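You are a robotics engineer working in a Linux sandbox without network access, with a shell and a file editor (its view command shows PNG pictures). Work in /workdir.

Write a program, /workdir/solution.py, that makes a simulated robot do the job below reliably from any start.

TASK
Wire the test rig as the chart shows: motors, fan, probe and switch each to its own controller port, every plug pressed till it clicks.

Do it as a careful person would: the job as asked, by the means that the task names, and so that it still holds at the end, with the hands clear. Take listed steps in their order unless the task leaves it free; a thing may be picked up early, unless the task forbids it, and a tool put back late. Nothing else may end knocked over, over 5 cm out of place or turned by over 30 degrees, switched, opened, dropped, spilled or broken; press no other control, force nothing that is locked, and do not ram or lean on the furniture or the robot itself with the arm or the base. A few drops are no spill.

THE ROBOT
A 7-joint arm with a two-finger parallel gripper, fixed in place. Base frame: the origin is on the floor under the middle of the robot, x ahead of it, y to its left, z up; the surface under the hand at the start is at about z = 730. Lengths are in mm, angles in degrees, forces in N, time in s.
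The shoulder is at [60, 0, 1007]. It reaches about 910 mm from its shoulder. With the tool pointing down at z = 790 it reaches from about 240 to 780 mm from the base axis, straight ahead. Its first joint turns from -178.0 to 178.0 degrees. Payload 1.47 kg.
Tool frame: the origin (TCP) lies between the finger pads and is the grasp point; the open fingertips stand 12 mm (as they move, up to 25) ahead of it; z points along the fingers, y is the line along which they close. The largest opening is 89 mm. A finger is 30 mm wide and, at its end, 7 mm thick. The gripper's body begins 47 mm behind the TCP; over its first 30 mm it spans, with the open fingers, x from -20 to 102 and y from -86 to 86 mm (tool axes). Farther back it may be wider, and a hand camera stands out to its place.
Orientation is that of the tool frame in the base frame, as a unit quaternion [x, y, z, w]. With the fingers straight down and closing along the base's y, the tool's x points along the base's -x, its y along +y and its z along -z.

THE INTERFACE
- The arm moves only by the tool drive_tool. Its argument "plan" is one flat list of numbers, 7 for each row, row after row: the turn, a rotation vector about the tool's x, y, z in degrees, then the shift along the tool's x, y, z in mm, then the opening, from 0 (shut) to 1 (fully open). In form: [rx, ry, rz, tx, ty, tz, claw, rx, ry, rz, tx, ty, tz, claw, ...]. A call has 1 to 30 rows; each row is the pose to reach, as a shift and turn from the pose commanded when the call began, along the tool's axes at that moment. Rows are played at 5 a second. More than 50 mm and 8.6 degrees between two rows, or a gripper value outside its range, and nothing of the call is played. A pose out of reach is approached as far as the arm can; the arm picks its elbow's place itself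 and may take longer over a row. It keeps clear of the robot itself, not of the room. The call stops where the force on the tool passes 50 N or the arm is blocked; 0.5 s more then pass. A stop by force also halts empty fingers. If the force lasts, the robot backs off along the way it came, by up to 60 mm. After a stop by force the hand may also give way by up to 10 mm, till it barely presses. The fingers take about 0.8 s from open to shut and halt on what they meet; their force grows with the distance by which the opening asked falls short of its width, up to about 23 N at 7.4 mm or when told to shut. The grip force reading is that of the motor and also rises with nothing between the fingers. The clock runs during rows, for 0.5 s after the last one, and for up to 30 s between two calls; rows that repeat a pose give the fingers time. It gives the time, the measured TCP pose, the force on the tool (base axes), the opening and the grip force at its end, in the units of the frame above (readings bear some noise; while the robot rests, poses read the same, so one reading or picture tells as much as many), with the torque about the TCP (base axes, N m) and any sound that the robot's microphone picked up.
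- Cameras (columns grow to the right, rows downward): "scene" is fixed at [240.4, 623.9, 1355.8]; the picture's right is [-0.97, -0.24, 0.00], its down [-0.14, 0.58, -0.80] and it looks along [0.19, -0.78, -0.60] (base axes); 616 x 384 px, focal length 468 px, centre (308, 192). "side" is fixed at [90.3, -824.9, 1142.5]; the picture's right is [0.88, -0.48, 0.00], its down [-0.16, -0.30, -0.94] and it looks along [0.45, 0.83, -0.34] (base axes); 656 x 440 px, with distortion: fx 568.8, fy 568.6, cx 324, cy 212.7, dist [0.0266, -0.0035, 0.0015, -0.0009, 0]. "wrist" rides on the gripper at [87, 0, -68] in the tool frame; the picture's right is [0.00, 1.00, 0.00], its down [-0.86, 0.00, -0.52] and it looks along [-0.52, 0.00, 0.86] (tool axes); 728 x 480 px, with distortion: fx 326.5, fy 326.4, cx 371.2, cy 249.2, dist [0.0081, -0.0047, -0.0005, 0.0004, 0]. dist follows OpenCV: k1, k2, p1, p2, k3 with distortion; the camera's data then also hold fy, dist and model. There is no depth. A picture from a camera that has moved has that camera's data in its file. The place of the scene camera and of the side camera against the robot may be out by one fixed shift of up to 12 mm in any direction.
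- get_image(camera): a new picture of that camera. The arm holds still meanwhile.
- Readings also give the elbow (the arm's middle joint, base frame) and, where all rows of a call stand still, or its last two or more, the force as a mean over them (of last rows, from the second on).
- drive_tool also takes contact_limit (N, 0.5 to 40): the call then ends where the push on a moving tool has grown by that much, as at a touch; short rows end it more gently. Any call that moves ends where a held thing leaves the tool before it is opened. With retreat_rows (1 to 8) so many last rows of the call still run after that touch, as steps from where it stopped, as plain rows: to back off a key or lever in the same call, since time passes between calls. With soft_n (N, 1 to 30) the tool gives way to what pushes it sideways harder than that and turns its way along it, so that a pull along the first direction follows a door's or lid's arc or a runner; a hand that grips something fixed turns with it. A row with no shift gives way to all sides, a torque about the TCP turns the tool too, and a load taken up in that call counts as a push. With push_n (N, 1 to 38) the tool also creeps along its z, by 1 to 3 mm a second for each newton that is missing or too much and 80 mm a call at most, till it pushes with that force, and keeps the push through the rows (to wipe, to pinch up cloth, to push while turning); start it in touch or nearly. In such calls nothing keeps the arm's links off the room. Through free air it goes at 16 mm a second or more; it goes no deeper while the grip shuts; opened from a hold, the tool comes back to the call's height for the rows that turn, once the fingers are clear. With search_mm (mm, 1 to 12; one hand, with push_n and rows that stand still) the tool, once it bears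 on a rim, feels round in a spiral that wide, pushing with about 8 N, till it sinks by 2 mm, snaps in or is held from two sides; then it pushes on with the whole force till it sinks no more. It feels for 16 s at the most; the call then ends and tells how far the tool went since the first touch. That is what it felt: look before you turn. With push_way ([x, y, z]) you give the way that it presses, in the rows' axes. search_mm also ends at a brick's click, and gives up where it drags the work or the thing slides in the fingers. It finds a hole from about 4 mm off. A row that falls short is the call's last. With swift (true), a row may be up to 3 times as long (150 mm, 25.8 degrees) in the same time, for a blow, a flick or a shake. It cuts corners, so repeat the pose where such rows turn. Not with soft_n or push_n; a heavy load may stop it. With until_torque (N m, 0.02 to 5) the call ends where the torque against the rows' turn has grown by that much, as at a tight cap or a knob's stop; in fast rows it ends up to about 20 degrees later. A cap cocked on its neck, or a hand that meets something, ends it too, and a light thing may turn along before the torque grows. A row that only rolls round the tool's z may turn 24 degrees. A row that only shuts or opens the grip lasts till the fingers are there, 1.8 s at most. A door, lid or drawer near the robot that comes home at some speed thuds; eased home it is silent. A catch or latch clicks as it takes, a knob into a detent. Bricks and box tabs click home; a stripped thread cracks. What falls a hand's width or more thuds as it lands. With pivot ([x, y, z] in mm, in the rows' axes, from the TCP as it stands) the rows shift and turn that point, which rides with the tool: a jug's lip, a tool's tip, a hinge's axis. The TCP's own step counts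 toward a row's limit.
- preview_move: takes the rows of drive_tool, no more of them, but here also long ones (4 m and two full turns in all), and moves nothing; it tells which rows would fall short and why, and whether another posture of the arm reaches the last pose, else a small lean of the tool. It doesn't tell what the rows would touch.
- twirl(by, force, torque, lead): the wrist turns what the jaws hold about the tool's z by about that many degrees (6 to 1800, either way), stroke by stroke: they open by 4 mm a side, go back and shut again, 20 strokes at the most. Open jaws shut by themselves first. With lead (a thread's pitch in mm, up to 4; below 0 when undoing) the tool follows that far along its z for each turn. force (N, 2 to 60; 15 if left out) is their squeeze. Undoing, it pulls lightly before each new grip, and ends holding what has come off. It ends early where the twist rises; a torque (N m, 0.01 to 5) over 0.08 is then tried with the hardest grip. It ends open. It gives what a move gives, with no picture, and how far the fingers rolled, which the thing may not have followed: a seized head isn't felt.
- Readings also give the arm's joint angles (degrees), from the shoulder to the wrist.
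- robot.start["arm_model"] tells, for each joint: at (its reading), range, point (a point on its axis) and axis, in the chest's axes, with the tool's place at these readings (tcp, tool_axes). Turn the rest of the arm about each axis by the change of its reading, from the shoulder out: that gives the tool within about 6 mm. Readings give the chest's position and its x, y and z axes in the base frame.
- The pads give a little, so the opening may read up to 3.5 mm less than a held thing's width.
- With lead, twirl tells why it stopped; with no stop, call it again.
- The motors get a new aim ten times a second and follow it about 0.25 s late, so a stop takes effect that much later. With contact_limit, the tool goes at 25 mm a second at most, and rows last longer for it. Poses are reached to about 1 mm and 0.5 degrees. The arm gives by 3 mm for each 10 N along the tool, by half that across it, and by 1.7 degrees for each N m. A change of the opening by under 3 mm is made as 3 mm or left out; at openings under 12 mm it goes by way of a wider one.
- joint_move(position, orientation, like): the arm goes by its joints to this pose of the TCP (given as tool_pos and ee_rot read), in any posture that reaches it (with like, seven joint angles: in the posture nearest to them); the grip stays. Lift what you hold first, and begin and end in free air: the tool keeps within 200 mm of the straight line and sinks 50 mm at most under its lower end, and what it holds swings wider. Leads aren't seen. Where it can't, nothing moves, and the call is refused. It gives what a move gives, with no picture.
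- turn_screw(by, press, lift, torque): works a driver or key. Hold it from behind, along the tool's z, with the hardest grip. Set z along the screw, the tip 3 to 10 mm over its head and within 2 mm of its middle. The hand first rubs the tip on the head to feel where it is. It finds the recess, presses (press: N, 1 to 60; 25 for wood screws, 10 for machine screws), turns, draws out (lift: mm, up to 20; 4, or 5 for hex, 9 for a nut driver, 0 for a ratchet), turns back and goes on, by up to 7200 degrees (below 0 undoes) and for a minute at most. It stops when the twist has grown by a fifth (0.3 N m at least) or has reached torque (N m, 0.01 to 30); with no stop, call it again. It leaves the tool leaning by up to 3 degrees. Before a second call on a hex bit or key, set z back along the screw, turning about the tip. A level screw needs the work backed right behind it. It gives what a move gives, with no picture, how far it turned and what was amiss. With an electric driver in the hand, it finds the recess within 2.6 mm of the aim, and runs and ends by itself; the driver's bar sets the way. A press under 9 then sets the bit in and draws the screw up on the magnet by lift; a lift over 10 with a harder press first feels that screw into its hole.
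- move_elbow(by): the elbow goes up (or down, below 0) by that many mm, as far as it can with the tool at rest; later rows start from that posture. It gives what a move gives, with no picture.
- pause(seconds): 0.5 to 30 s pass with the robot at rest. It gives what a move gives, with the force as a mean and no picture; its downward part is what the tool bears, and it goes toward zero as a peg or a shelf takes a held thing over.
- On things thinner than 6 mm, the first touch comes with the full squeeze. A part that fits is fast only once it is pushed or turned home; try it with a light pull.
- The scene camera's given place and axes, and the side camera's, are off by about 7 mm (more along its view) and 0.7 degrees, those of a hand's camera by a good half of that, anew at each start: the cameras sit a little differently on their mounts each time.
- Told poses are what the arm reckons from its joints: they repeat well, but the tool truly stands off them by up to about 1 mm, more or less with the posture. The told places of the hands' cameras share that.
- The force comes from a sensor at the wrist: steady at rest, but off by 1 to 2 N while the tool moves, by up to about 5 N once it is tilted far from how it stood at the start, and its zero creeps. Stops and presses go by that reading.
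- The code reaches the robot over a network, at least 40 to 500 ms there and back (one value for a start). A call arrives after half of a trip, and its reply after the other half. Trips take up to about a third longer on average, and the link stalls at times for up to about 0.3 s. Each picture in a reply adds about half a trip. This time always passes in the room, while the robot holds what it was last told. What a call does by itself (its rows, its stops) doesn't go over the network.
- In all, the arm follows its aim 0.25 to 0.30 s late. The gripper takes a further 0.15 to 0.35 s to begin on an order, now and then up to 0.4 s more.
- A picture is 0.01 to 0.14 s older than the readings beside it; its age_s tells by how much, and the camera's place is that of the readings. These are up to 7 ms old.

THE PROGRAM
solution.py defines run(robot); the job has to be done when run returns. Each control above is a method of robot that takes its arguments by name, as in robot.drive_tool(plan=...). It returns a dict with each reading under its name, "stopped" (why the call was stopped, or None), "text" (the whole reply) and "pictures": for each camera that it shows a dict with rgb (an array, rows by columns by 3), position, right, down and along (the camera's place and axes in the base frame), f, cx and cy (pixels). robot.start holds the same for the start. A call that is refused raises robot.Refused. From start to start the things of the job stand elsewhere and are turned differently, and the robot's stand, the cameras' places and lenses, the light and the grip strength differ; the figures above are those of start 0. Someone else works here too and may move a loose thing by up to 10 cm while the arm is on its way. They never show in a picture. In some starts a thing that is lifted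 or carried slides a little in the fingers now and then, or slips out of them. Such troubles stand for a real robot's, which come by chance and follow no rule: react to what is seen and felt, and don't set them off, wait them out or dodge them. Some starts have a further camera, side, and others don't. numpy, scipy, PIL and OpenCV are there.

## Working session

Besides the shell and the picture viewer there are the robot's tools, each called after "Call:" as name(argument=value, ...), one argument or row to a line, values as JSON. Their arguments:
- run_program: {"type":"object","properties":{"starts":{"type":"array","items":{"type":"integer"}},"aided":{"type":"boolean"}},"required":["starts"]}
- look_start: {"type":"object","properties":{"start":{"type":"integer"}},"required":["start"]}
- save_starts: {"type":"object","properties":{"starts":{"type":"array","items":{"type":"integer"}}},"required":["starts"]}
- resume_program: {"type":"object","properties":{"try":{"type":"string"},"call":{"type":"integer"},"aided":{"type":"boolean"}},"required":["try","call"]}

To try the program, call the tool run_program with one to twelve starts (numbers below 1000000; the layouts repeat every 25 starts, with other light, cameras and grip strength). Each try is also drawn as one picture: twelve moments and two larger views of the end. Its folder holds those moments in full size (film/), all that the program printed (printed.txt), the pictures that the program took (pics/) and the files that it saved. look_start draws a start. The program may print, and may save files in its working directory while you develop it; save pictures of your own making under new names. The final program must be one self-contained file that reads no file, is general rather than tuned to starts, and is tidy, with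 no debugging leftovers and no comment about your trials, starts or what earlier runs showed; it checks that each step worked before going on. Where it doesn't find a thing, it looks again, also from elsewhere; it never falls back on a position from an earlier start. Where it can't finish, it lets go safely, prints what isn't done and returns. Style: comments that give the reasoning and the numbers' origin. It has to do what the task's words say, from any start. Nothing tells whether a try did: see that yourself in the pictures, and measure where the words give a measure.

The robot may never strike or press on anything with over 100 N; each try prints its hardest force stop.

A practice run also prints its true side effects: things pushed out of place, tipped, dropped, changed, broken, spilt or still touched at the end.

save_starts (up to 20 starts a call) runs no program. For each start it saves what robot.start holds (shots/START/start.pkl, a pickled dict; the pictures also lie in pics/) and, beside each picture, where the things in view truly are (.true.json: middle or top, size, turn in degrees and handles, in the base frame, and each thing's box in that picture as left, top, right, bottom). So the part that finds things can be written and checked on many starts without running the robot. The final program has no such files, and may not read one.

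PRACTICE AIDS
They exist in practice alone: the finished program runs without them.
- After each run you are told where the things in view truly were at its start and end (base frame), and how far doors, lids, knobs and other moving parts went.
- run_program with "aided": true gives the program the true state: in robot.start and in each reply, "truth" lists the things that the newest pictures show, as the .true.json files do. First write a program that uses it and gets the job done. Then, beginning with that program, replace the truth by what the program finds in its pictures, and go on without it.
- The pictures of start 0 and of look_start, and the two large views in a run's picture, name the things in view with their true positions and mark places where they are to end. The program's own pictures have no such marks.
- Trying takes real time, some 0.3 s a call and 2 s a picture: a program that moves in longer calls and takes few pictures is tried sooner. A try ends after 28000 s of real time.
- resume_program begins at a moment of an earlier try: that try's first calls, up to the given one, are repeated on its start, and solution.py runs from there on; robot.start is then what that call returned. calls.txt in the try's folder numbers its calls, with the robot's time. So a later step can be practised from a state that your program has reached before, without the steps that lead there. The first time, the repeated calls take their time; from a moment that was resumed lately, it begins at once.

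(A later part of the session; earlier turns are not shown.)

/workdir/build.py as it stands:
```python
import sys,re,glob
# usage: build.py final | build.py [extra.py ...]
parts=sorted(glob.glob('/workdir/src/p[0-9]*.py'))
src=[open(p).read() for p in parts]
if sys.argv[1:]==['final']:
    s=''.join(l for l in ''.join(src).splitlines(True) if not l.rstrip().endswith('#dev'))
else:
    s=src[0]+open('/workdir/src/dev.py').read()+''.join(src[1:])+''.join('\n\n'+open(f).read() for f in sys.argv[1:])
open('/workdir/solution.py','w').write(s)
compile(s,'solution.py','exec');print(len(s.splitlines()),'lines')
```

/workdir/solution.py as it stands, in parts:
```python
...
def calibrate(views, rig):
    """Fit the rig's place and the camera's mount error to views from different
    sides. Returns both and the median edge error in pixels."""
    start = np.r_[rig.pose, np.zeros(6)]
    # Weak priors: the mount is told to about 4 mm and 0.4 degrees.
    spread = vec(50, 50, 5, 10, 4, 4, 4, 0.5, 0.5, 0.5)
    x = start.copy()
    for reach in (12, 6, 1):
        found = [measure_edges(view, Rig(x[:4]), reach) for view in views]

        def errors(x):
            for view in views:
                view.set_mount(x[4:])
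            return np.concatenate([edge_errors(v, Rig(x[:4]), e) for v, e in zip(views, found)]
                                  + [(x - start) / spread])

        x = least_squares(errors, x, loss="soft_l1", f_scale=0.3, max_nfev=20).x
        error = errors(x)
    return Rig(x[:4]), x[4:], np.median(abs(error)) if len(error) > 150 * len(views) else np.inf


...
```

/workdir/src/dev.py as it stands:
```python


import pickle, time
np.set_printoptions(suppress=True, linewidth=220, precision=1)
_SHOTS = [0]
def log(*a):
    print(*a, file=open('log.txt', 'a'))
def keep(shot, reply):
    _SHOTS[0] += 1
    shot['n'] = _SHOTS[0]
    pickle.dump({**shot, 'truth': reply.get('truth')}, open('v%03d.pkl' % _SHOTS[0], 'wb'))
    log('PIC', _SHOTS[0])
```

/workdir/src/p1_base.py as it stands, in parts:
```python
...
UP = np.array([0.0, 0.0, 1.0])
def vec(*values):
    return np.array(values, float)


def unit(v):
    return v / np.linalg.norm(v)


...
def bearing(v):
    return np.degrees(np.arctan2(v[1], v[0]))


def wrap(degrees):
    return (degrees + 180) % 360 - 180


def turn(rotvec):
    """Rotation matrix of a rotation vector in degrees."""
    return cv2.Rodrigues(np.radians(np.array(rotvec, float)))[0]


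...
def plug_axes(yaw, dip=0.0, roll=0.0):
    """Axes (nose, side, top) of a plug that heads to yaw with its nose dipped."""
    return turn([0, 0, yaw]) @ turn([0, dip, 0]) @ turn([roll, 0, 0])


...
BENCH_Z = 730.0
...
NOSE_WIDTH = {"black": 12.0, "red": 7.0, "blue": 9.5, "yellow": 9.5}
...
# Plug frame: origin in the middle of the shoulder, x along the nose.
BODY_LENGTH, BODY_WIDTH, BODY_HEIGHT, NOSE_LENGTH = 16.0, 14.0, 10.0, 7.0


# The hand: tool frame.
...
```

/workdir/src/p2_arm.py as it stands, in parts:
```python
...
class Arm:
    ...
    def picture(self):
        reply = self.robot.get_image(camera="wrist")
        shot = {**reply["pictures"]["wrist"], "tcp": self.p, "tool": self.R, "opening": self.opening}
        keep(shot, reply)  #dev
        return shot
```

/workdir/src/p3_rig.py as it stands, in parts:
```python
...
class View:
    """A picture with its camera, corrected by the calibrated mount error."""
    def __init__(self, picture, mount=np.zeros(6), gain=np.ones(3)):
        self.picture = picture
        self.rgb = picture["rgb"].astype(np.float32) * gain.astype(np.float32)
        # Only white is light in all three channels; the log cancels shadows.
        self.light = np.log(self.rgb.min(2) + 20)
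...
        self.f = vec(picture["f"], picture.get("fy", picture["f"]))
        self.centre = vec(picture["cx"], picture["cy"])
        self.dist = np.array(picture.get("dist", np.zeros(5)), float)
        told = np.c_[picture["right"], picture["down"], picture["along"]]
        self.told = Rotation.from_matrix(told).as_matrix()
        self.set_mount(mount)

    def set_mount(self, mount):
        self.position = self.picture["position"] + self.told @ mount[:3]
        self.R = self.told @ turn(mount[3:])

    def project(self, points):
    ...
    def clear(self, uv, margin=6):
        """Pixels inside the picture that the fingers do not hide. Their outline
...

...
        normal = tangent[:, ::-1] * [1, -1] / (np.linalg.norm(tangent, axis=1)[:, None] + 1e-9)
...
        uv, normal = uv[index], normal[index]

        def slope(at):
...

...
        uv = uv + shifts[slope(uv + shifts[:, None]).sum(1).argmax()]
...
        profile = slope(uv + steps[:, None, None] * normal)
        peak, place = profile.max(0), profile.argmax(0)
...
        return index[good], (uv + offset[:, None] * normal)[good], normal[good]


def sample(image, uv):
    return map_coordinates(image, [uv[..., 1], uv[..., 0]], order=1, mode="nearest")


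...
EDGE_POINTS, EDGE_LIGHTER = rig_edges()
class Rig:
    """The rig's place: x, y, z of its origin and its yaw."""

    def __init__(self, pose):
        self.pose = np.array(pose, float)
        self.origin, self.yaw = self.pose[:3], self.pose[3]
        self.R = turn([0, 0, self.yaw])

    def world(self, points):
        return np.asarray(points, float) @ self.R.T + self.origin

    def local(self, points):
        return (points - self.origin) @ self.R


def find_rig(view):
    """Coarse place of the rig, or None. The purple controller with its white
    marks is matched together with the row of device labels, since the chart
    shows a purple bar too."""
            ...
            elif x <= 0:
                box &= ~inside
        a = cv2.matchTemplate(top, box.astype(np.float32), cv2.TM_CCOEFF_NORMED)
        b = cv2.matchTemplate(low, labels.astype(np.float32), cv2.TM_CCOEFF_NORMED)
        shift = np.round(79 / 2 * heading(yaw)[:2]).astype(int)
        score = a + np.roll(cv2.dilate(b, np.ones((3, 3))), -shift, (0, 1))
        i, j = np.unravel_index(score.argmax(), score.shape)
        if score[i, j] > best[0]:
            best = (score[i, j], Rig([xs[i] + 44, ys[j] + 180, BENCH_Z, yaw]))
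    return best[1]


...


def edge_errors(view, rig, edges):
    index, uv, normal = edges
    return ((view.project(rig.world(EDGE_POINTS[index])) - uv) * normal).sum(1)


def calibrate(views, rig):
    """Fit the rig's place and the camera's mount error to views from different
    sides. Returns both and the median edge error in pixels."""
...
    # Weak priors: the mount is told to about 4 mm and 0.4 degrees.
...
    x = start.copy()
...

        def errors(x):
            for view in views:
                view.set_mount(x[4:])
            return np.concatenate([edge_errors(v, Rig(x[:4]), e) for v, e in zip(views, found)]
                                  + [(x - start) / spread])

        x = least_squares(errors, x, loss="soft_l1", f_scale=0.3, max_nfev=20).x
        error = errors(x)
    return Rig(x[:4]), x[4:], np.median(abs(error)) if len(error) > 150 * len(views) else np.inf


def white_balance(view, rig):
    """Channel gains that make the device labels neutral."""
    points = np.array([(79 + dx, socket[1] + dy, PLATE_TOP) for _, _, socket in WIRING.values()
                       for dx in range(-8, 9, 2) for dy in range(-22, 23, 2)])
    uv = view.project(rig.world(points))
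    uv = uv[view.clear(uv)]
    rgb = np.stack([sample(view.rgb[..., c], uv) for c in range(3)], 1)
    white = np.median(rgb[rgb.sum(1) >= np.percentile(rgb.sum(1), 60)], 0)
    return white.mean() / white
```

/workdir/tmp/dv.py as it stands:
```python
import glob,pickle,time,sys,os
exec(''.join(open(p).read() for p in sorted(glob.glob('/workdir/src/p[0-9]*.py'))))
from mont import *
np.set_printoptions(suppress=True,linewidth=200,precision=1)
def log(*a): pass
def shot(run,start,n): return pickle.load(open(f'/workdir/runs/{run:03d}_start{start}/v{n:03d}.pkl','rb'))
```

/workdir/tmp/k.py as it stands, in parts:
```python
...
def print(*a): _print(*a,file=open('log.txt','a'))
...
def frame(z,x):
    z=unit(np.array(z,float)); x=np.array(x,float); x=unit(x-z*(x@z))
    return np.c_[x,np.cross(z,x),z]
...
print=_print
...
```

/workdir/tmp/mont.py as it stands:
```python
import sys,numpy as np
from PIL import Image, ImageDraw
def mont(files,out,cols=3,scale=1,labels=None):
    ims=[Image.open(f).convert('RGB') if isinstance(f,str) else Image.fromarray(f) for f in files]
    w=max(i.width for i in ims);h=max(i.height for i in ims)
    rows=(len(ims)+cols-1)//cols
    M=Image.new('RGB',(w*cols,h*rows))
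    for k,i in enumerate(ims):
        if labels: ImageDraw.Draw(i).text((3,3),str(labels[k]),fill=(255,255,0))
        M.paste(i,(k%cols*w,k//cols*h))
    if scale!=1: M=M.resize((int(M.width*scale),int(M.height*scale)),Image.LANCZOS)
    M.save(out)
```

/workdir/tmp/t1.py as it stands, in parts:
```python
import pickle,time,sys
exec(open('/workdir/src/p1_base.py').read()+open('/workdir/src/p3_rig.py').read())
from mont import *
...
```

View /workdir/tmp/a.png

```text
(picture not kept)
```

```bash
cd /workdir
cat > src/p4_plug.py <<'EOF'


# ---------------------------------------------------------------- the plugs

# How much a band darkens red, green and blue against the white body.
BAND_DARKENING = {"black": vec(1, 1, 1), "red": vec(0.25, 1, 1),
                  "blue": vec(1, 0.7, 0.2), "yellow": vec(0.05, 0.2, 1)}

# Spots on and around a plug's upper face: x and y in the plug frame.
SPOTS = {
    "front": [(-6, -3), (-6, 3), (-3, -3), (-3, 3), (0, 0), (3, 0)],
    "band": [(-11.5, -3.5), (-11.5, 0), (-11.5, 3.5)],
    "back": [(-15, -3.5), (-15, 3.5)],
    "left": [(-6, 10), (-2, 10), (4, 9)],
    "right": [(-6, -10), (-2, -10), (4, -9)],
    "ahead": [(10.5, -2), (10.5, 2)],
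    "cable": [(-20, 0), (-24, 0), (-28, 0)],
    "flanks": [(-25, -6), (-25, 6), (-29, -6), (-29, 6)],
}
BELOW_TOP = {"cable": 4.5, "flanks": 4.5}


def likeness(light):
    """How much the lightness at the SPOTS (first index) looks like a plug, 0 to 1:
    an even white head that stands out all round, a dark band, white, a cable."""
    front, band = light["front"].min(0), light["band"].max(0)
    terms = [(front - band) / 0.35,
             (light["back"].min(0) - band + 0.08) / 0.22,
             (light["flanks"].mean(0) - light["cable"].max(0)) / 0.3,
             (front - light["front"].max(0) + 0.4) / 0.25]
    terms += [(front - light[side].mean(0) + 0.08) / 0.28 for side in ("left", "right", "ahead")]
    terms = np.clip(terms, 0.02, 1)
    return np.sqrt(terms[:4].prod(0) * terms[4:].mean(0) * np.sqrt(terms[4:].min(0)))


class Plug:
    """A plug's colour, shoulder point and axes."""

    def __init__(self, colour, p, axes):
        self.colour, self.p, self.axes = colour, p, axes
        self.yaw = bearing(axes[:, 0])
        self.middle = self.point(-BODY_LENGTH / 2, 0, 0)
        self.score = 0.0

    def point(self, *local):
        return self.p + self.axes @ vec(*local)

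    def moved(self, x):
        """Shifted by x[:3] and turned by x[3:], in its own axes."""
        return Plug(self.colour, self.p + self.axes @ x[:3], self.axes @ turn(x[3:]))

    def __repr__(self):  #dev
        return f"<{self.colour} {self.middle} yaw {self.yaw:.0f} up {self.axes[2].round(2).tolist()} s {self.score:.2f}>"  #dev


def spot_pixels(view, tops, axes, part):
    """Pixels of one part's spots for plugs whose upper faces end at tops."""
    spots = np.array([(x, y, -BELOW_TOP.get(part, 0)) for x, y in SPOTS[part]], float)
    return view.project((spots @ axes.T)[:, None] + tops)


def likeness_at(view, tops, axes):
    """Likeness of plugs at these places, and whether the view shows them."""
    pixels = {part: spot_pixels(view, tops, axes, part) for part in SPOTS}
    seen = view.clear(np.concatenate(list(pixels.values())), 1).all(0)
    return likeness({part: sample(view.light, uv) for part, uv in pixels.items()}), seen


def band_colour(views, top, axes):
    darkening = np.zeros(3)
    for view in views:
        front, band = (np.array([sample(view.rgb[..., c], spot_pixels(view, top, axes, part)).mean()
                                 for c in range(3)]) for part in ("front", "band"))
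        darkening += 1 - band / (front + 1)
    return max(BAND_DARKENING, key=lambda colour: darkening @ unit(BAND_DARKENING[colour]))


def spot_plugs(view, xs, ys, z):
    """Likely plugs on a plan of the level z with 1 mm cells: likeness, top, yaw."""
    plans = {}
    for below in (0, 4.5):
        plan, seen = view.plan(view.light, xs, ys, z - below)
        plans[below] = cv2.GaussianBlur(plan, (0, 0), 0.5).ravel()
    top = plans[0].reshape(seen.shape)
    seen[:32] = seen[-32:] = seen[:, :32] = seen[:, -32:] = False
    seen = cv2.erode(seen.astype(np.uint8), np.ones((9, 9))) > 0
    cells = np.flatnonzero(seen & (top > cv2.blur(top, (35, 35)) + 0.1))
    best, best_yaw = np.zeros(top.size, np.float32), np.zeros(top.size)
    for yaw in range(0, 360, 10):
        light = {}
        for part, spots in SPOTS.items():
            steps = np.round(np.array(spots) @ plug_axes(yaw)[:2, :2].T).astype(int) @ (len(ys), 1)
            light[part] = plans[BELOW_TOP.get(part, 0)][steps[:, None] + cells]
        score = likeness(light)
        better = score > best[cells]
        best[cells[better]], best_yaw[cells[better]] = score[better], yaw
    best = cv2.GaussianBlur(best.reshape(top.shape), (0, 0), 0.7)
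    peaks = np.argwhere((best > 0.3) & (best == cv2.dilate(best, np.ones((11, 11)))))
    return [(best[i, j], vec(xs[i], ys[j], z), best_yaw[i * len(ys) + j]) for i, j in peaks]


def plug_edges(plug):
    """Points on the edges of the face that is up, in the plug frame, and the way to
    their lighter side. Side faces are left out: in shade they match the wood."""
    upright = abs(plug.axes[2, 2]) > abs(plug.axes[2, 1])
    body, nose = vec(BODY_WIDTH, BODY_HEIGHT) / 2, vec(NOSE_WIDTH[plug.colour], 6) / 2
    (w, h), (nw, nh) = (body, nose) if upright else (body[::-1], nose[::-1])
    rows = [(x, y * w, h, way, 0, 0) for x, way in ((-9.5, 1), (-13.5, -1)) for y in np.linspace(-0.7, 0.7, 6)]
    rows += [(-BODY_LENGTH, y * w, h, 1, 0, 0) for y in (-0.7, -0.5, 0.5, 0.7)]
    rows += [(NOSE_LENGTH, y * nw, nh, -1, 0, 0) for y in np.linspace(-0.6, 0.6, 5)]
    for side in (-1, 1):
        rows += [(x, side * w, h, 0, -side, 0) for x in np.linspace(-8, -1.5, 6)]
        rows += [(x, side * nw, nh, 0, -side, 0) for x in np.linspace(2.5, 5.5, 3)]
    roll = turn([0 if upright else -90 * np.sign(plug.axes[2, 1]), 0, 0])
    rows = np.array(rows, float)
    return rows[:, :3] @ roll.T, rows[:, 3:] @ roll.T


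def fit_plug(views, plug, spread):
    """Fit the plug's edges to the views. spread: how far it may be off in each of
    its six freedoms. Its score becomes the share of edge points that are met."""
    points, lighter = plug_edges(plug)
    x = np.zeros(6)
    for reach in (2.5, 1.5, 1.2):
        now = plug.moved(x)
        P, across = now.p + points @ now.axes.T, lighter @ now.axes.T
        found = [view.edges(P, across, now.axes[:, np.argmax(abs(now.axes[2]))], reach) for view in views]

        def errors(x):
            at = plug.moved(x)
            parts = [((view.project(at.p + points[index] @ at.axes.T) - uv) * normal).sum(1)
                     for view, (index, uv, normal) in zip(views, found)]
            return np.concatenate(parts + [x / spread])

        x = least_squares(errors, x, loss="cauchy", f_scale=0.5, x_scale=spread, max_nfev=8).x
    fitted = plug.moved(x)
    fitted.score = (abs(errors(x)[:-6]) < 0.7).sum() / (len(points) * len(views))
    return fitted


def place_plug(views, view, top, yaw):
    """The plug that one view shows at top: its height from the other views, then the
    better fit of a plug lying flat and one on its narrow side. None if it is none."""
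    axes, ray = plug_axes(yaw), top - view.position
    rises = np.arange(-2, 48, 1.0)
    tops = top + np.outer(rises, ray / ray[2])
    scores, seen = np.array([likeness_at(other, tops, axes) for other in views]).swapaxes(0, 1)
    # Plugs mostly lie on the bench, which settles it where one view alone shows them.
    merit = gaussian_filter(((scores - 0.3) * seen).sum(0), 1.5) - 0.002 * abs(rises)
    k = merit.argmax()
    showing = [other for other, score, ok in zip(views, scores[:, k], seen[:, k]) if ok and score > 0.25]
    if merit[k] < 0.2 or not showing:
        return None
    colour = band_colour(showing, tops[k], axes)
    spread = vec(6, 6, 6, 40, 40, 40) if len(showing) > 1 else vec(6, 6, 1, 4, 4, 40)
    flat = fit_plug(showing, Plug(colour, tops[k] - UP * BODY_HEIGHT / 2, axes), spread)
    on_side = fit_plug(showing, Plug(colour, tops[k] - UP * BODY_WIDTH / 2, plug_axes(yaw, 0, 90)),
                       spread[[0, 2, 1, 3, 5, 4]])
    plug = on_side if on_side.score > flat.score + 0.05 else flat
    plug.views = showing
    log("   cand", top, yaw, "merit %.2f" % merit[k], len(showing), flat, "side %.2f" % on_side.score)  #dev
    return plug if plug.score > 0.6 else None


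def find_plugs(views, rig):
    """All loose plugs in the views. Among the devices too much looks like one."""
    xs, ys = rig.origin[0] + np.arange(-340, 280.0), rig.origin[1] + np.arange(-520, 440.0)
    spots = [(*spot, view) for view in views for spot in spot_plugs(view, xs, ys, rig.origin[2] + BODY_HEIGHT)]
    plugs = []
    for _, top, yaw, view in sorted(spots, key=lambda spot: -spot[0])[:80]:
        x, y, _ = rig.local(top)
        ray = unit(top - view.position)
        known = any(np.linalg.norm(np.cross(ray, plug.p + 5 * UP - top)) < 9 for plug in plugs)
        if not known and not (x > 100 and abs(y) < 175):
            plug = place_plug(views, view, top, yaw)
            if plug and all(np.linalg.norm(plug.middle - other.middle) > 9 for other in plugs):
                plugs.append(plug)
    return plugs
EOF
python - <<'EOF'
s=open('/workdir/src/p3_rig.py').read()
old=s[s.index("def measure_edges("):s.index("def edge_errors(")]
new='''def measure_edges(view, rig, slide):
    return view.edges(rig.world(EDGE_POINTS), EDGE_LIGHTER @ rig.R.T, UP, 2.5, slide)


'''
s=s.replace(old,new)
s=s.replace('''

def sample(image, uv):''','''
    def edges(self, points, lighter, face, reach, slide=0):
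        """Where edges on a face with that normal lie in the picture, within reach
        pixels: which were found, their pixels and their normals. The whole pattern
        may first slide, so that no single edge locks onto lettering."""
        uv = self.project(points)
        tangent = self.project(points + 0.1 * np.cross(face, lighter)) - uv
        normal = tangent[:, ::-1] * [1, -1] / (np.linalg.norm(tangent, axis=1)[:, None] + 1e-9)
        normal *= np.sign(((self.project(points + 0.1 * lighter) - uv) * normal).sum(1))[:, None]
        index = np.flatnonzero(self.clear(uv, 4 + slide) & ((points - self.position) @ self.R[:, 2] > 30))
        uv, normal = uv[index], normal[index]

        def slope(at):
            return sample(self.slopes[0], at) * normal[:, 0] + sample(self.slopes[1], at) * normal[:, 1]

        shifts = np.mgrid[-slide:slide + 1, -slide:slide + 1].reshape(2, -1).T
        uv = uv + shifts[slope(uv + shifts[:, None]).sum(1).argmax()]
        steps = np.arange(-reach - 0.5, reach + 0.51, 0.25)
        profile = slope(uv + steps[:, None, None] * normal)
        peak, place = profile.max(0), profile.argmax(0)
        # A parabola through the peak and its neighbours a pixel to either side.
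        before, at, after = (slope(uv + (steps[place] + k)[:, None] * normal) for k in (-1, 0, 1))
        offset = steps[place] + np.clip((after - before) / (2 * np.maximum(2 * at - before - after, 1e-6)), -0.5, 0.5)
        good = (place > 0) & (place < len(steps) - 1) & (peak > 5)
        return index[good], (uv + offset[:, None] * normal)[good], normal[good]


def sample(image, uv):''')
s=s.replace('''        self.f = vec(picture["f"]''','''        self.slopes = [gaussian_filter(self.rgb.min(2), 0.8, order=order) for order in ((0, 1), (1, 0))]
        self.f = vec(picture["f"]''')
s=s.replace('''    for reach in (12, 6, 1):
        found = [measure_edges(view, Rig(x[:4]), reach) for view in views]''','''    for slide in (12, 6, 1):
        found = [measure_edges(view, Rig(x[:4]), slide) for view in views]''')
s=s.replace("spread = vec(50, 50, 5, 10, 4, 4, 4, 0.5, 0.5, 0.5)","spread = vec(50, 50, 0.3, 10, 4, 4, 4, 0.5, 0.5, 0.5)").replace("start = np.r_[rig.pose, np.zeros(6)]","start = np.r_[rig.origin[:2], BENCH_Z, rig.yaw, np.zeros(6)]")
open('/workdir/src/p3_rig.py','w').write(s)
EOF
cd tmp && cat > t2.py <<'EOF'
from dv import *
import dv
cal={};E=[];other=[]
for s in (2,3,4,6,7,8,10,11,12):
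    n=len(glob.glob(f'../runs/014_start{s}/v*.pkl'))
    sh=[shot(14,s,k) for k in range(1,n+1)]
    V=[View(x) for x in sh]; rig=find_rig(V[0]); rig,m,e=calibrate(V[1:],rig); g=white_balance(V[1],rig); cal[s]=(rig.pose,m,g)
    T={tuple(t['centre']):t for x in sh for t in x['truth'] if t['name'].endswith('plug')}
    t0=time.time(); V=[View(x,m,g) for x in sh[4:]]
    P=find_plugs(V,rig)
    print(s,rig.pose,m,round(e,2),len(P),''.join(sorted(p.colour[2] for p in P)),'%.1fs'%(time.time()-t0),'minscore %.2f'%min(p.score for p in P))
    for p in P:
        d,t=min([(np.linalg.norm(p.middle[:2]-c[:2]),t) for c,t in T.items()],key=lambda a:a[0])
        if d<6: E.append([*((p.point(-7.5,0,0)-t['centre'])@plug_axes(p.yaw)),wrap(p.yaw-t['yaw']+90),*np.degrees(p.axes[2,:2]),p.score,len(p.views)])
        if d>6 and p.colour!='yellow' or abs(p.axes[2,2])<.99: print('   ',p,rig.local(p.p),len(p.views),t['centre'] if d<6 else '')
pickle.dump(cal,open('cal14.pkl','wb'))
E=np.array(E);np.set_printoptions(precision=2);print(len(E));print(np.percentile(E,[2,16,50,84,98],axis=0))
EOF
python t2.py
```

```text
2 [599.4  84.9 728.1  -0.1] [-6.5  0.4  3.1 -0.   0.5  0.2] 0.17 11 aaaaaadlluu 4.2s minscore 0.91
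3 [498.4 -14.7 730.1   0. ] [ 0.7  0.8 -6.5 -0.3  0.3 -0.3] 0.1 13 aaaaaaaddlluu 4.2s minscore 0.62
    <black [574.6  91.7 737. ] yaw -97 up [0.17, 0.12, 0.98] s 0.62> [75.3 98.5  8.2] 2 
4 [548.3  35.  729.3   0.1] [ 1.6 -0.8  1.7 -0.2 -0.3 -0. ] 0.15 11 aaaaaddlluu 4.0s minscore 0.96
6 [598.   35.3 730.8  -0.1] [ 1.9  1.7  1.7 -0.1 -0.3  0.2] 0.11 12 aaaaaaddlluu 3.8s minscore 0.92
7 [548.2 -14.3 729.    0. ] [-2.2  0.3 -1.8 -0.3  0.1 -0.1] 0.11 12 aaaaaaddlluu 3.6s minscore 0.92
8 [497.6 -63.9 730.6  -0. ] [ 0.3 -1.7 -1.9 -0.1 -0.2  0.4] 0.35 10 aaaaaddllu 2.4s minscore 0.85
    <black [ 527.7 -369.   735.6] yaw -174 up [0.01, 0.15, 0.99] s 1.00> [  22.2 -305.9    5.1] 1 [528.0, -370.0, 735.0]
10 [548.5  84.5 732.5  -0.1] [ 0.7 -0.  -4.3 -0.2  0.   0.2] 0.11 12 aaaaaaddlluu 3.5s minscore 0.94
11 [497.4  34.6 729.7   0. ] [ 1.2 -0.1  5.4  0.   0.2 -0.1] 0.25 12 aaaaaaddlluu 4.0s minscore 0.85
12 [548.7  34.7 729.7  -0. ] [ 2.6  1.  -0.2 -0.1 -0.3  0.1] 0.13 12 aaaaaaddlluu 3.9s minscore 0.91
86
[[-1.94 -1.75 -2.5  -0.9  -4.15 -2.67  0.88  1.  ]
 [-1.08 -0.95 -1.19 -0.42 -1.8  -0.32  0.97  1.  ]
 [-0.3  -0.16 -0.23  0.1  -1.18  0.09  1.    1.  ]
 [ 0.51  0.67  0.94  0.61  0.16  0.5   1.    2.  ]
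 [ 0.95  1.26  2.67  1.05  0.5   2.15  1.    3.  ]]
```

```bash
cd /workdir && python - <<'EOF'
s=open('/workdir/src/p3_rig.py').read()
old=s[s.index("def calibrate("):s.index("def white_balance(")]
new='''def calibrate(views, rig):
    """Fit the rig's place on the bench and the camera's mount error to views from
    different sides. Returns both and the median edge error in pixels."""
    start = np.r_[rig.origin[:2], rig.yaw, np.zeros(6)]
    # Weak priors: the mount is told to about 4 mm and 0.4 degrees.
    spread = vec(50, 50, 10, 4, 4, 4, 0.5, 0.5, 0.5)
    x = start.copy()
    for slide in (12, 6, 1):
        found = [measure_edges(view, Rig(*x[:2], BENCH_Z, x[2]), slide) for view in views]

        def errors(x):
            for view in views:
                view.set_mount(x[3:])
            return np.concatenate([edge_errors(view, Rig(*x[:2], BENCH_Z, x[2]), edges)
                                   for view, edges in zip(views, found)] + [(x - start) / spread])

        x = least_squares(errors, x, loss="soft_l1", f_scale=0.3, max_nfev=20).x
        error = errors(x)
    return Rig(*x[:2], BENCH_Z, x[2]), x[3:], np.median(abs(error)) if len(error) > 150 * len(views) else np.inf


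def rig_offset(view, rig):
    """How far off the rig seems from this posture: the arm's own error there."""
    x = np.zeros(3)
    for slide in (4, 0):
        found = measure_edges(view, Rig(*rig.origin + x, rig.yaw), slide)
        x = least_squares(lambda x: np.r_[edge_errors(view, Rig(*rig.origin + x, rig.yaw), found), x / 1.5],
                          x, loss="cauchy", f_scale=0.4, max_nfev=15).x
    met = (abs(edge_errors(view, Rig(*rig.origin + x, rig.yaw), found)) < 0.6).sum()
    log("   rig offset", x.round(2).tolist(), met, len(found[0]))  #dev
    return x if met > 50 and np.linalg.norm(x) < 4 else np.zeros(3)


'''
s=s.replace(old,new)
s=s.replace('''    def __init__(self, pose):
        self.pose = np.array(pose, float)
        self.origin, self.yaw = self.pose[:3], self.pose[3]
''','''    def __init__(self, x, y, z, yaw):
        self.origin, self.yaw = vec(x, y, z), yaw
''').replace("Rig([xs[i] + 44, ys[j] + 180, BENCH_Z, yaw])","Rig(xs[i] + 44, ys[j] + 180, BENCH_Z, yaw)")
s=s.replace("        return (points - self.origin) @ self.R\n","""        return (points - self.origin) @ self.R

    def plan_axes(self):
        \"\"\"Base x and y of a plan with 1 mm cells that takes in the leads' reach.\"\"\"
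        return self.origin[0] + np.arange(-340, 280.0), self.origin[1] + np.arange(-520, 440.0)
""")
s=s.replace("        peak, place = profile.max(0), profile.argmax(0)\n","        peak, place = profile.max(0), profile.argmax(0)\n")
open('/workdir/src/p3_rig.py','w').write(s)

s=open('/workdir/src/p4_plug.py').read()
s=s.replace("    xs, ys = rig.origin[0] + np.arange(-340, 280.0), rig.origin[1] + np.arange(-520, 440.0)\n    spots = [(*spot, view) for view in views for spot in spot_plugs(view, xs, ys, rig.origin[2] + BODY_HEIGHT)]","    spots = [(*spot, view) for view in views for spot in spot_plugs(view, *rig.plan_axes(), BENCH_Z + BODY_HEIGHT)]")
s=s.replace("plug.score > 0.6 else","plug.score > 0.7 else")
s=s.replace('''    log("   cand", top, yaw, "merit %.2f" % merit[k], len(showing), flat, "side %.2f" % on_side.score)  #dev
''','')
s=s.replace('''        self.score = 0.0
''','''        self.score, self.views = 0.0, []
''')
s=s.replace('''    def __repr__''','''    def seen_from(self, p, R):
        """The same plug in the frame that has this origin and these axes."""
        return Plug(self.colour, (self.p - p) @ R, R.T @ self.axes)

    def carried_by(self, p, R):
        return Plug(self.colour, p + R @ self.p, R @ self.axes)

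    def __repr__''')
s+='''

def band_shift(view, plug):
    """How far along its axis a held plug's band is from where it should be, or None.
    Nose down, the plug is in the hand's shade and only the band stays distinct."""
    shifts, across = np.arange(-7, 7, 0.1), np.linspace(-4.5, 4.5, 7)
    slopes = []
    for x, way in ((-9.5, 1), (-13.5, -1)):
        for dx in (0.5, -0.5):
            local = np.stack(np.broadcast_arrays(x + way * dx + shifts[:, None], across, BODY_HEIGHT / 2), -1)
            slopes.append(sample(view.light, view.project(plug.p + local @ plug.axes.T)))
    front, back = np.median(slopes[0] - slopes[1], 1), np.median(slopes[2] - slopes[3], 1)
    merit = gaussian_filter(front + back + 2 * np.minimum(front, back), 2)
    log("   band", round(shifts[merit.argmax()], 1), round(merit.max(), 2))  #dev
    return shifts[merit.argmax()] if merit.max() > 0.3 else None


# ---------------------------------------------------------------- the cables

def bench_maps(views, rig):
    """Two plans of the bench: how much each cell looks like black cable, and its
    distance from anything that is not bare, seen wood."""
    black, odd, count = 0, 0, 0
    for view in views:
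        plan, seen = view.plan(view.rgb, *rig.plan_axes(), BENCH_Z + 2)
        # Coloured cables are bright in one channel at least; black ones in none.
        ridge = cv2.morphologyEx(np.log(plan.max(2) + 20), cv2.MORPH_BLACKHAT, np.ones((9, 9)))
        light = cv2.GaussianBlur(np.log(plan.min(2) + 20), (0, 0), 1)
        marked = abs(light - cv2.blur(light, (21, 21))) > 0.2
        wood = cv2.blur(plan[..., 0] - 1.15 * plan[..., 2], (5, 5)) > 0
        black, odd, count = black + seen * np.minimum(ridge / 0.5, 1), odd + seen * (marked | ~wood), count + seen
    bare = (count > 0) & (odd < 0.5 * count)
    return (np.where(count > 0, black / np.maximum(count, 1), 0.4),
            cv2.distanceTransform(bare.astype(np.uint8), cv2.DIST_L2, 3))


def on_plan(plan, rig, points):
    xs, ys = rig.plan_axes()
    return map_coordinates(plan, [points[..., 0] - xs[0], points[..., 1] - ys[0]], order=1)


def other_end(plug, others, black, rig):
    """The plug at the other end of a black lead that lies flat, or None. A beam of
    gently bending tracks follows the cable for the lead's length."""
    step, bends = 4.0, vec(-18, -9, -3, 0, 3, 9, 18)
    at, way, score = plug.point(-22, 0, 0)[None, :2], vec(plug.yaw + 180), vec(0)
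    best = (0.62, None)     # least mean blackness along a true track
    for k in range(1, int((LEAD_LENGTH + 15) / step)):
        way = (way[:, None] + bends).ravel()
        at = np.repeat(at, len(bends), 0) + step * np.c_[np.cos(np.radians(way)), np.sin(np.radians(way))]
        score = (score[:, None] - (bends / 35) ** 2).ravel() + on_plan(black, rig, at)
        order = np.argsort(-score)
        cells = np.round(at[order] / 2) @ (1e6, 1e3) + np.round(way[order] % 360 / 12)
        kept = order[np.sort(np.unique(cells, return_index=True)[1])[:500]]
        at, way, score = at[kept], way[kept], score[kept]
        for other in others if k * step > LEAD_LENGTH - 50 else []:
            arrived = (np.linalg.norm(at - other.point(-24, 0, 0)[:2], axis=1) < 5) & (abs(wrap(way - other.yaw)) < 45)
            if other is not plug and arrived.any() and score[arrived].max() / k > best[0]:
                best = (score[arrived].max() / k, other)
    log("   trace", plug, best)  #dev
    return best[1]
'''
open('/workdir/src/p4_plug.py','w').write(s)
s=open('/workdir/src/p1_base.py').read()
s=s.replace("16.0, 14.0, 10.0, 7.0\n","16.0, 14.0, 10.0, 7.0\nLEAD_LENGTH = 400.0\n")
open('/workdir/src/p1_base.py','w').write(s)
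EOF
cd tmp && cat > t3.py <<'EOF'
from dv import *
import dv
ims=[];cal={}
def lg(*a):
    if 'trace' in a[0]: print('%.2f'%a[2][0] if a[2][1] else '-',end=' ')
dv.log=lg
for s in (2,3,4,6,7,8,10,11,12):
    n=len(glob.glob(f'../runs/014_start{s}/v*.pkl'))
    sh=[shot(14,s,k) for k in range(1,n+1)]
    V=[View(x) for x in sh]; rig=find_rig(V[0]); rig,m,e=calibrate(V[1:],rig); g=white_balance(V[1],rig); cal[s]=(rig.origin,rig.yaw,m,g)
    V=[View(x,m,g) for x in sh[4:]]
    P=find_plugs(V,rig);t0=time.time()
    black,room=bench_maps(V,rig)
    B=[p for p in P if p.colour=='black']
    R=[other_end(p,B,black,rig) for p in B]
    print(s,rig.origin,m,round(e,2),[B.index(r) if r else None for r in R],'%.1fs'%(time.time()-t0))
    im=np.dstack([black*255,np.minimum(room*6,200),sum(v.plan(v.rgb,*rig.plan_axes(),740)[1] for v in V)*80]).clip(0,255).astype(np.uint8)
    im=np.ascontiguousarray(im);xs,ys=rig.plan_axes()
    for p in P: cv2.circle(im,(int(p.p[1]-ys[0]),int(p.p[0]-xs[0])),12,(255,255,255),2)
    if s in (2,4,8,11): ims.append(im)
pickle.dump(cal,open('cal14.pkl','wb'))
mont(ims,'a.png',2,scale=.7)
EOF
python t3.py
```

```text
- - 0.98 0.96 0.98 0.96 2 [599.3  85.  730. ] [-6.4  2.3  1.5  0.2  0.5  0.2] 0.18 [None, None, 4, 5, 2, 3] 1.3s
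0.97 0.95 0.97 0.98 0.95 0.97 3 [498.4 -14.7 730. ] [ 0.6  0.7 -6.4 -0.3  0.3 -0.3] 0.11 [5, 4, 3, 2, 1, 0] 1.3s
0.97 0.99 1.00 - 0.97 4 [548.3  35.  730. ] [ 1.6 -0.2  1.1 -0.1 -0.3 -0. ] 0.15 [4, 2, 1, None, 0] 1.3s
0.93 0.94 0.91 - 0.91 - 6 [598.   35.3 730. ] [ 1.9  1.   2.4 -0.2 -0.3  0.2] 0.11 [1, 0, 4, None, 2, None] 1.3s
0.96 0.92 0.97 0.98 0.92 0.98 7 [548.2 -14.3 730. ] [-2.2  1.2 -2.7 -0.2  0.1 -0.1] 0.12 [2, 4, 0, 5, 1, 3] 1.5s
- 0.90 0.97 - 0.98 8 [497.6 -64.  730. ] [ 0.3 -2.2 -1.4 -0.1 -0.2  0.4] 0.36 [None, 0, 4, None, 2] 1.0s
0.99 0.99 0.98 0.92 0.98 0.92 10 [548.6  84.4 730. ] [ 0.7 -2.4 -2.2 -0.4  0.   0.2] 0.14 [1, 0, 4, 5, 2, 3] 1.3s
- 0.94 0.96 - 0.94 0.96 11 [497.4  34.6 730. ] [ 1.2  0.2  5.1  0.   0.2 -0.1] 0.25 [None, 4, 5, None, 1, 2] 1.4s
0.97 0.97 0.98 0.98 - - 12 [548.6  34.7 730. ] [ 2.6  1.3 -0.5 -0.1 -0.3  0.1] 0.13 [1, 0, 3, 2, None, None] 1.4s
```

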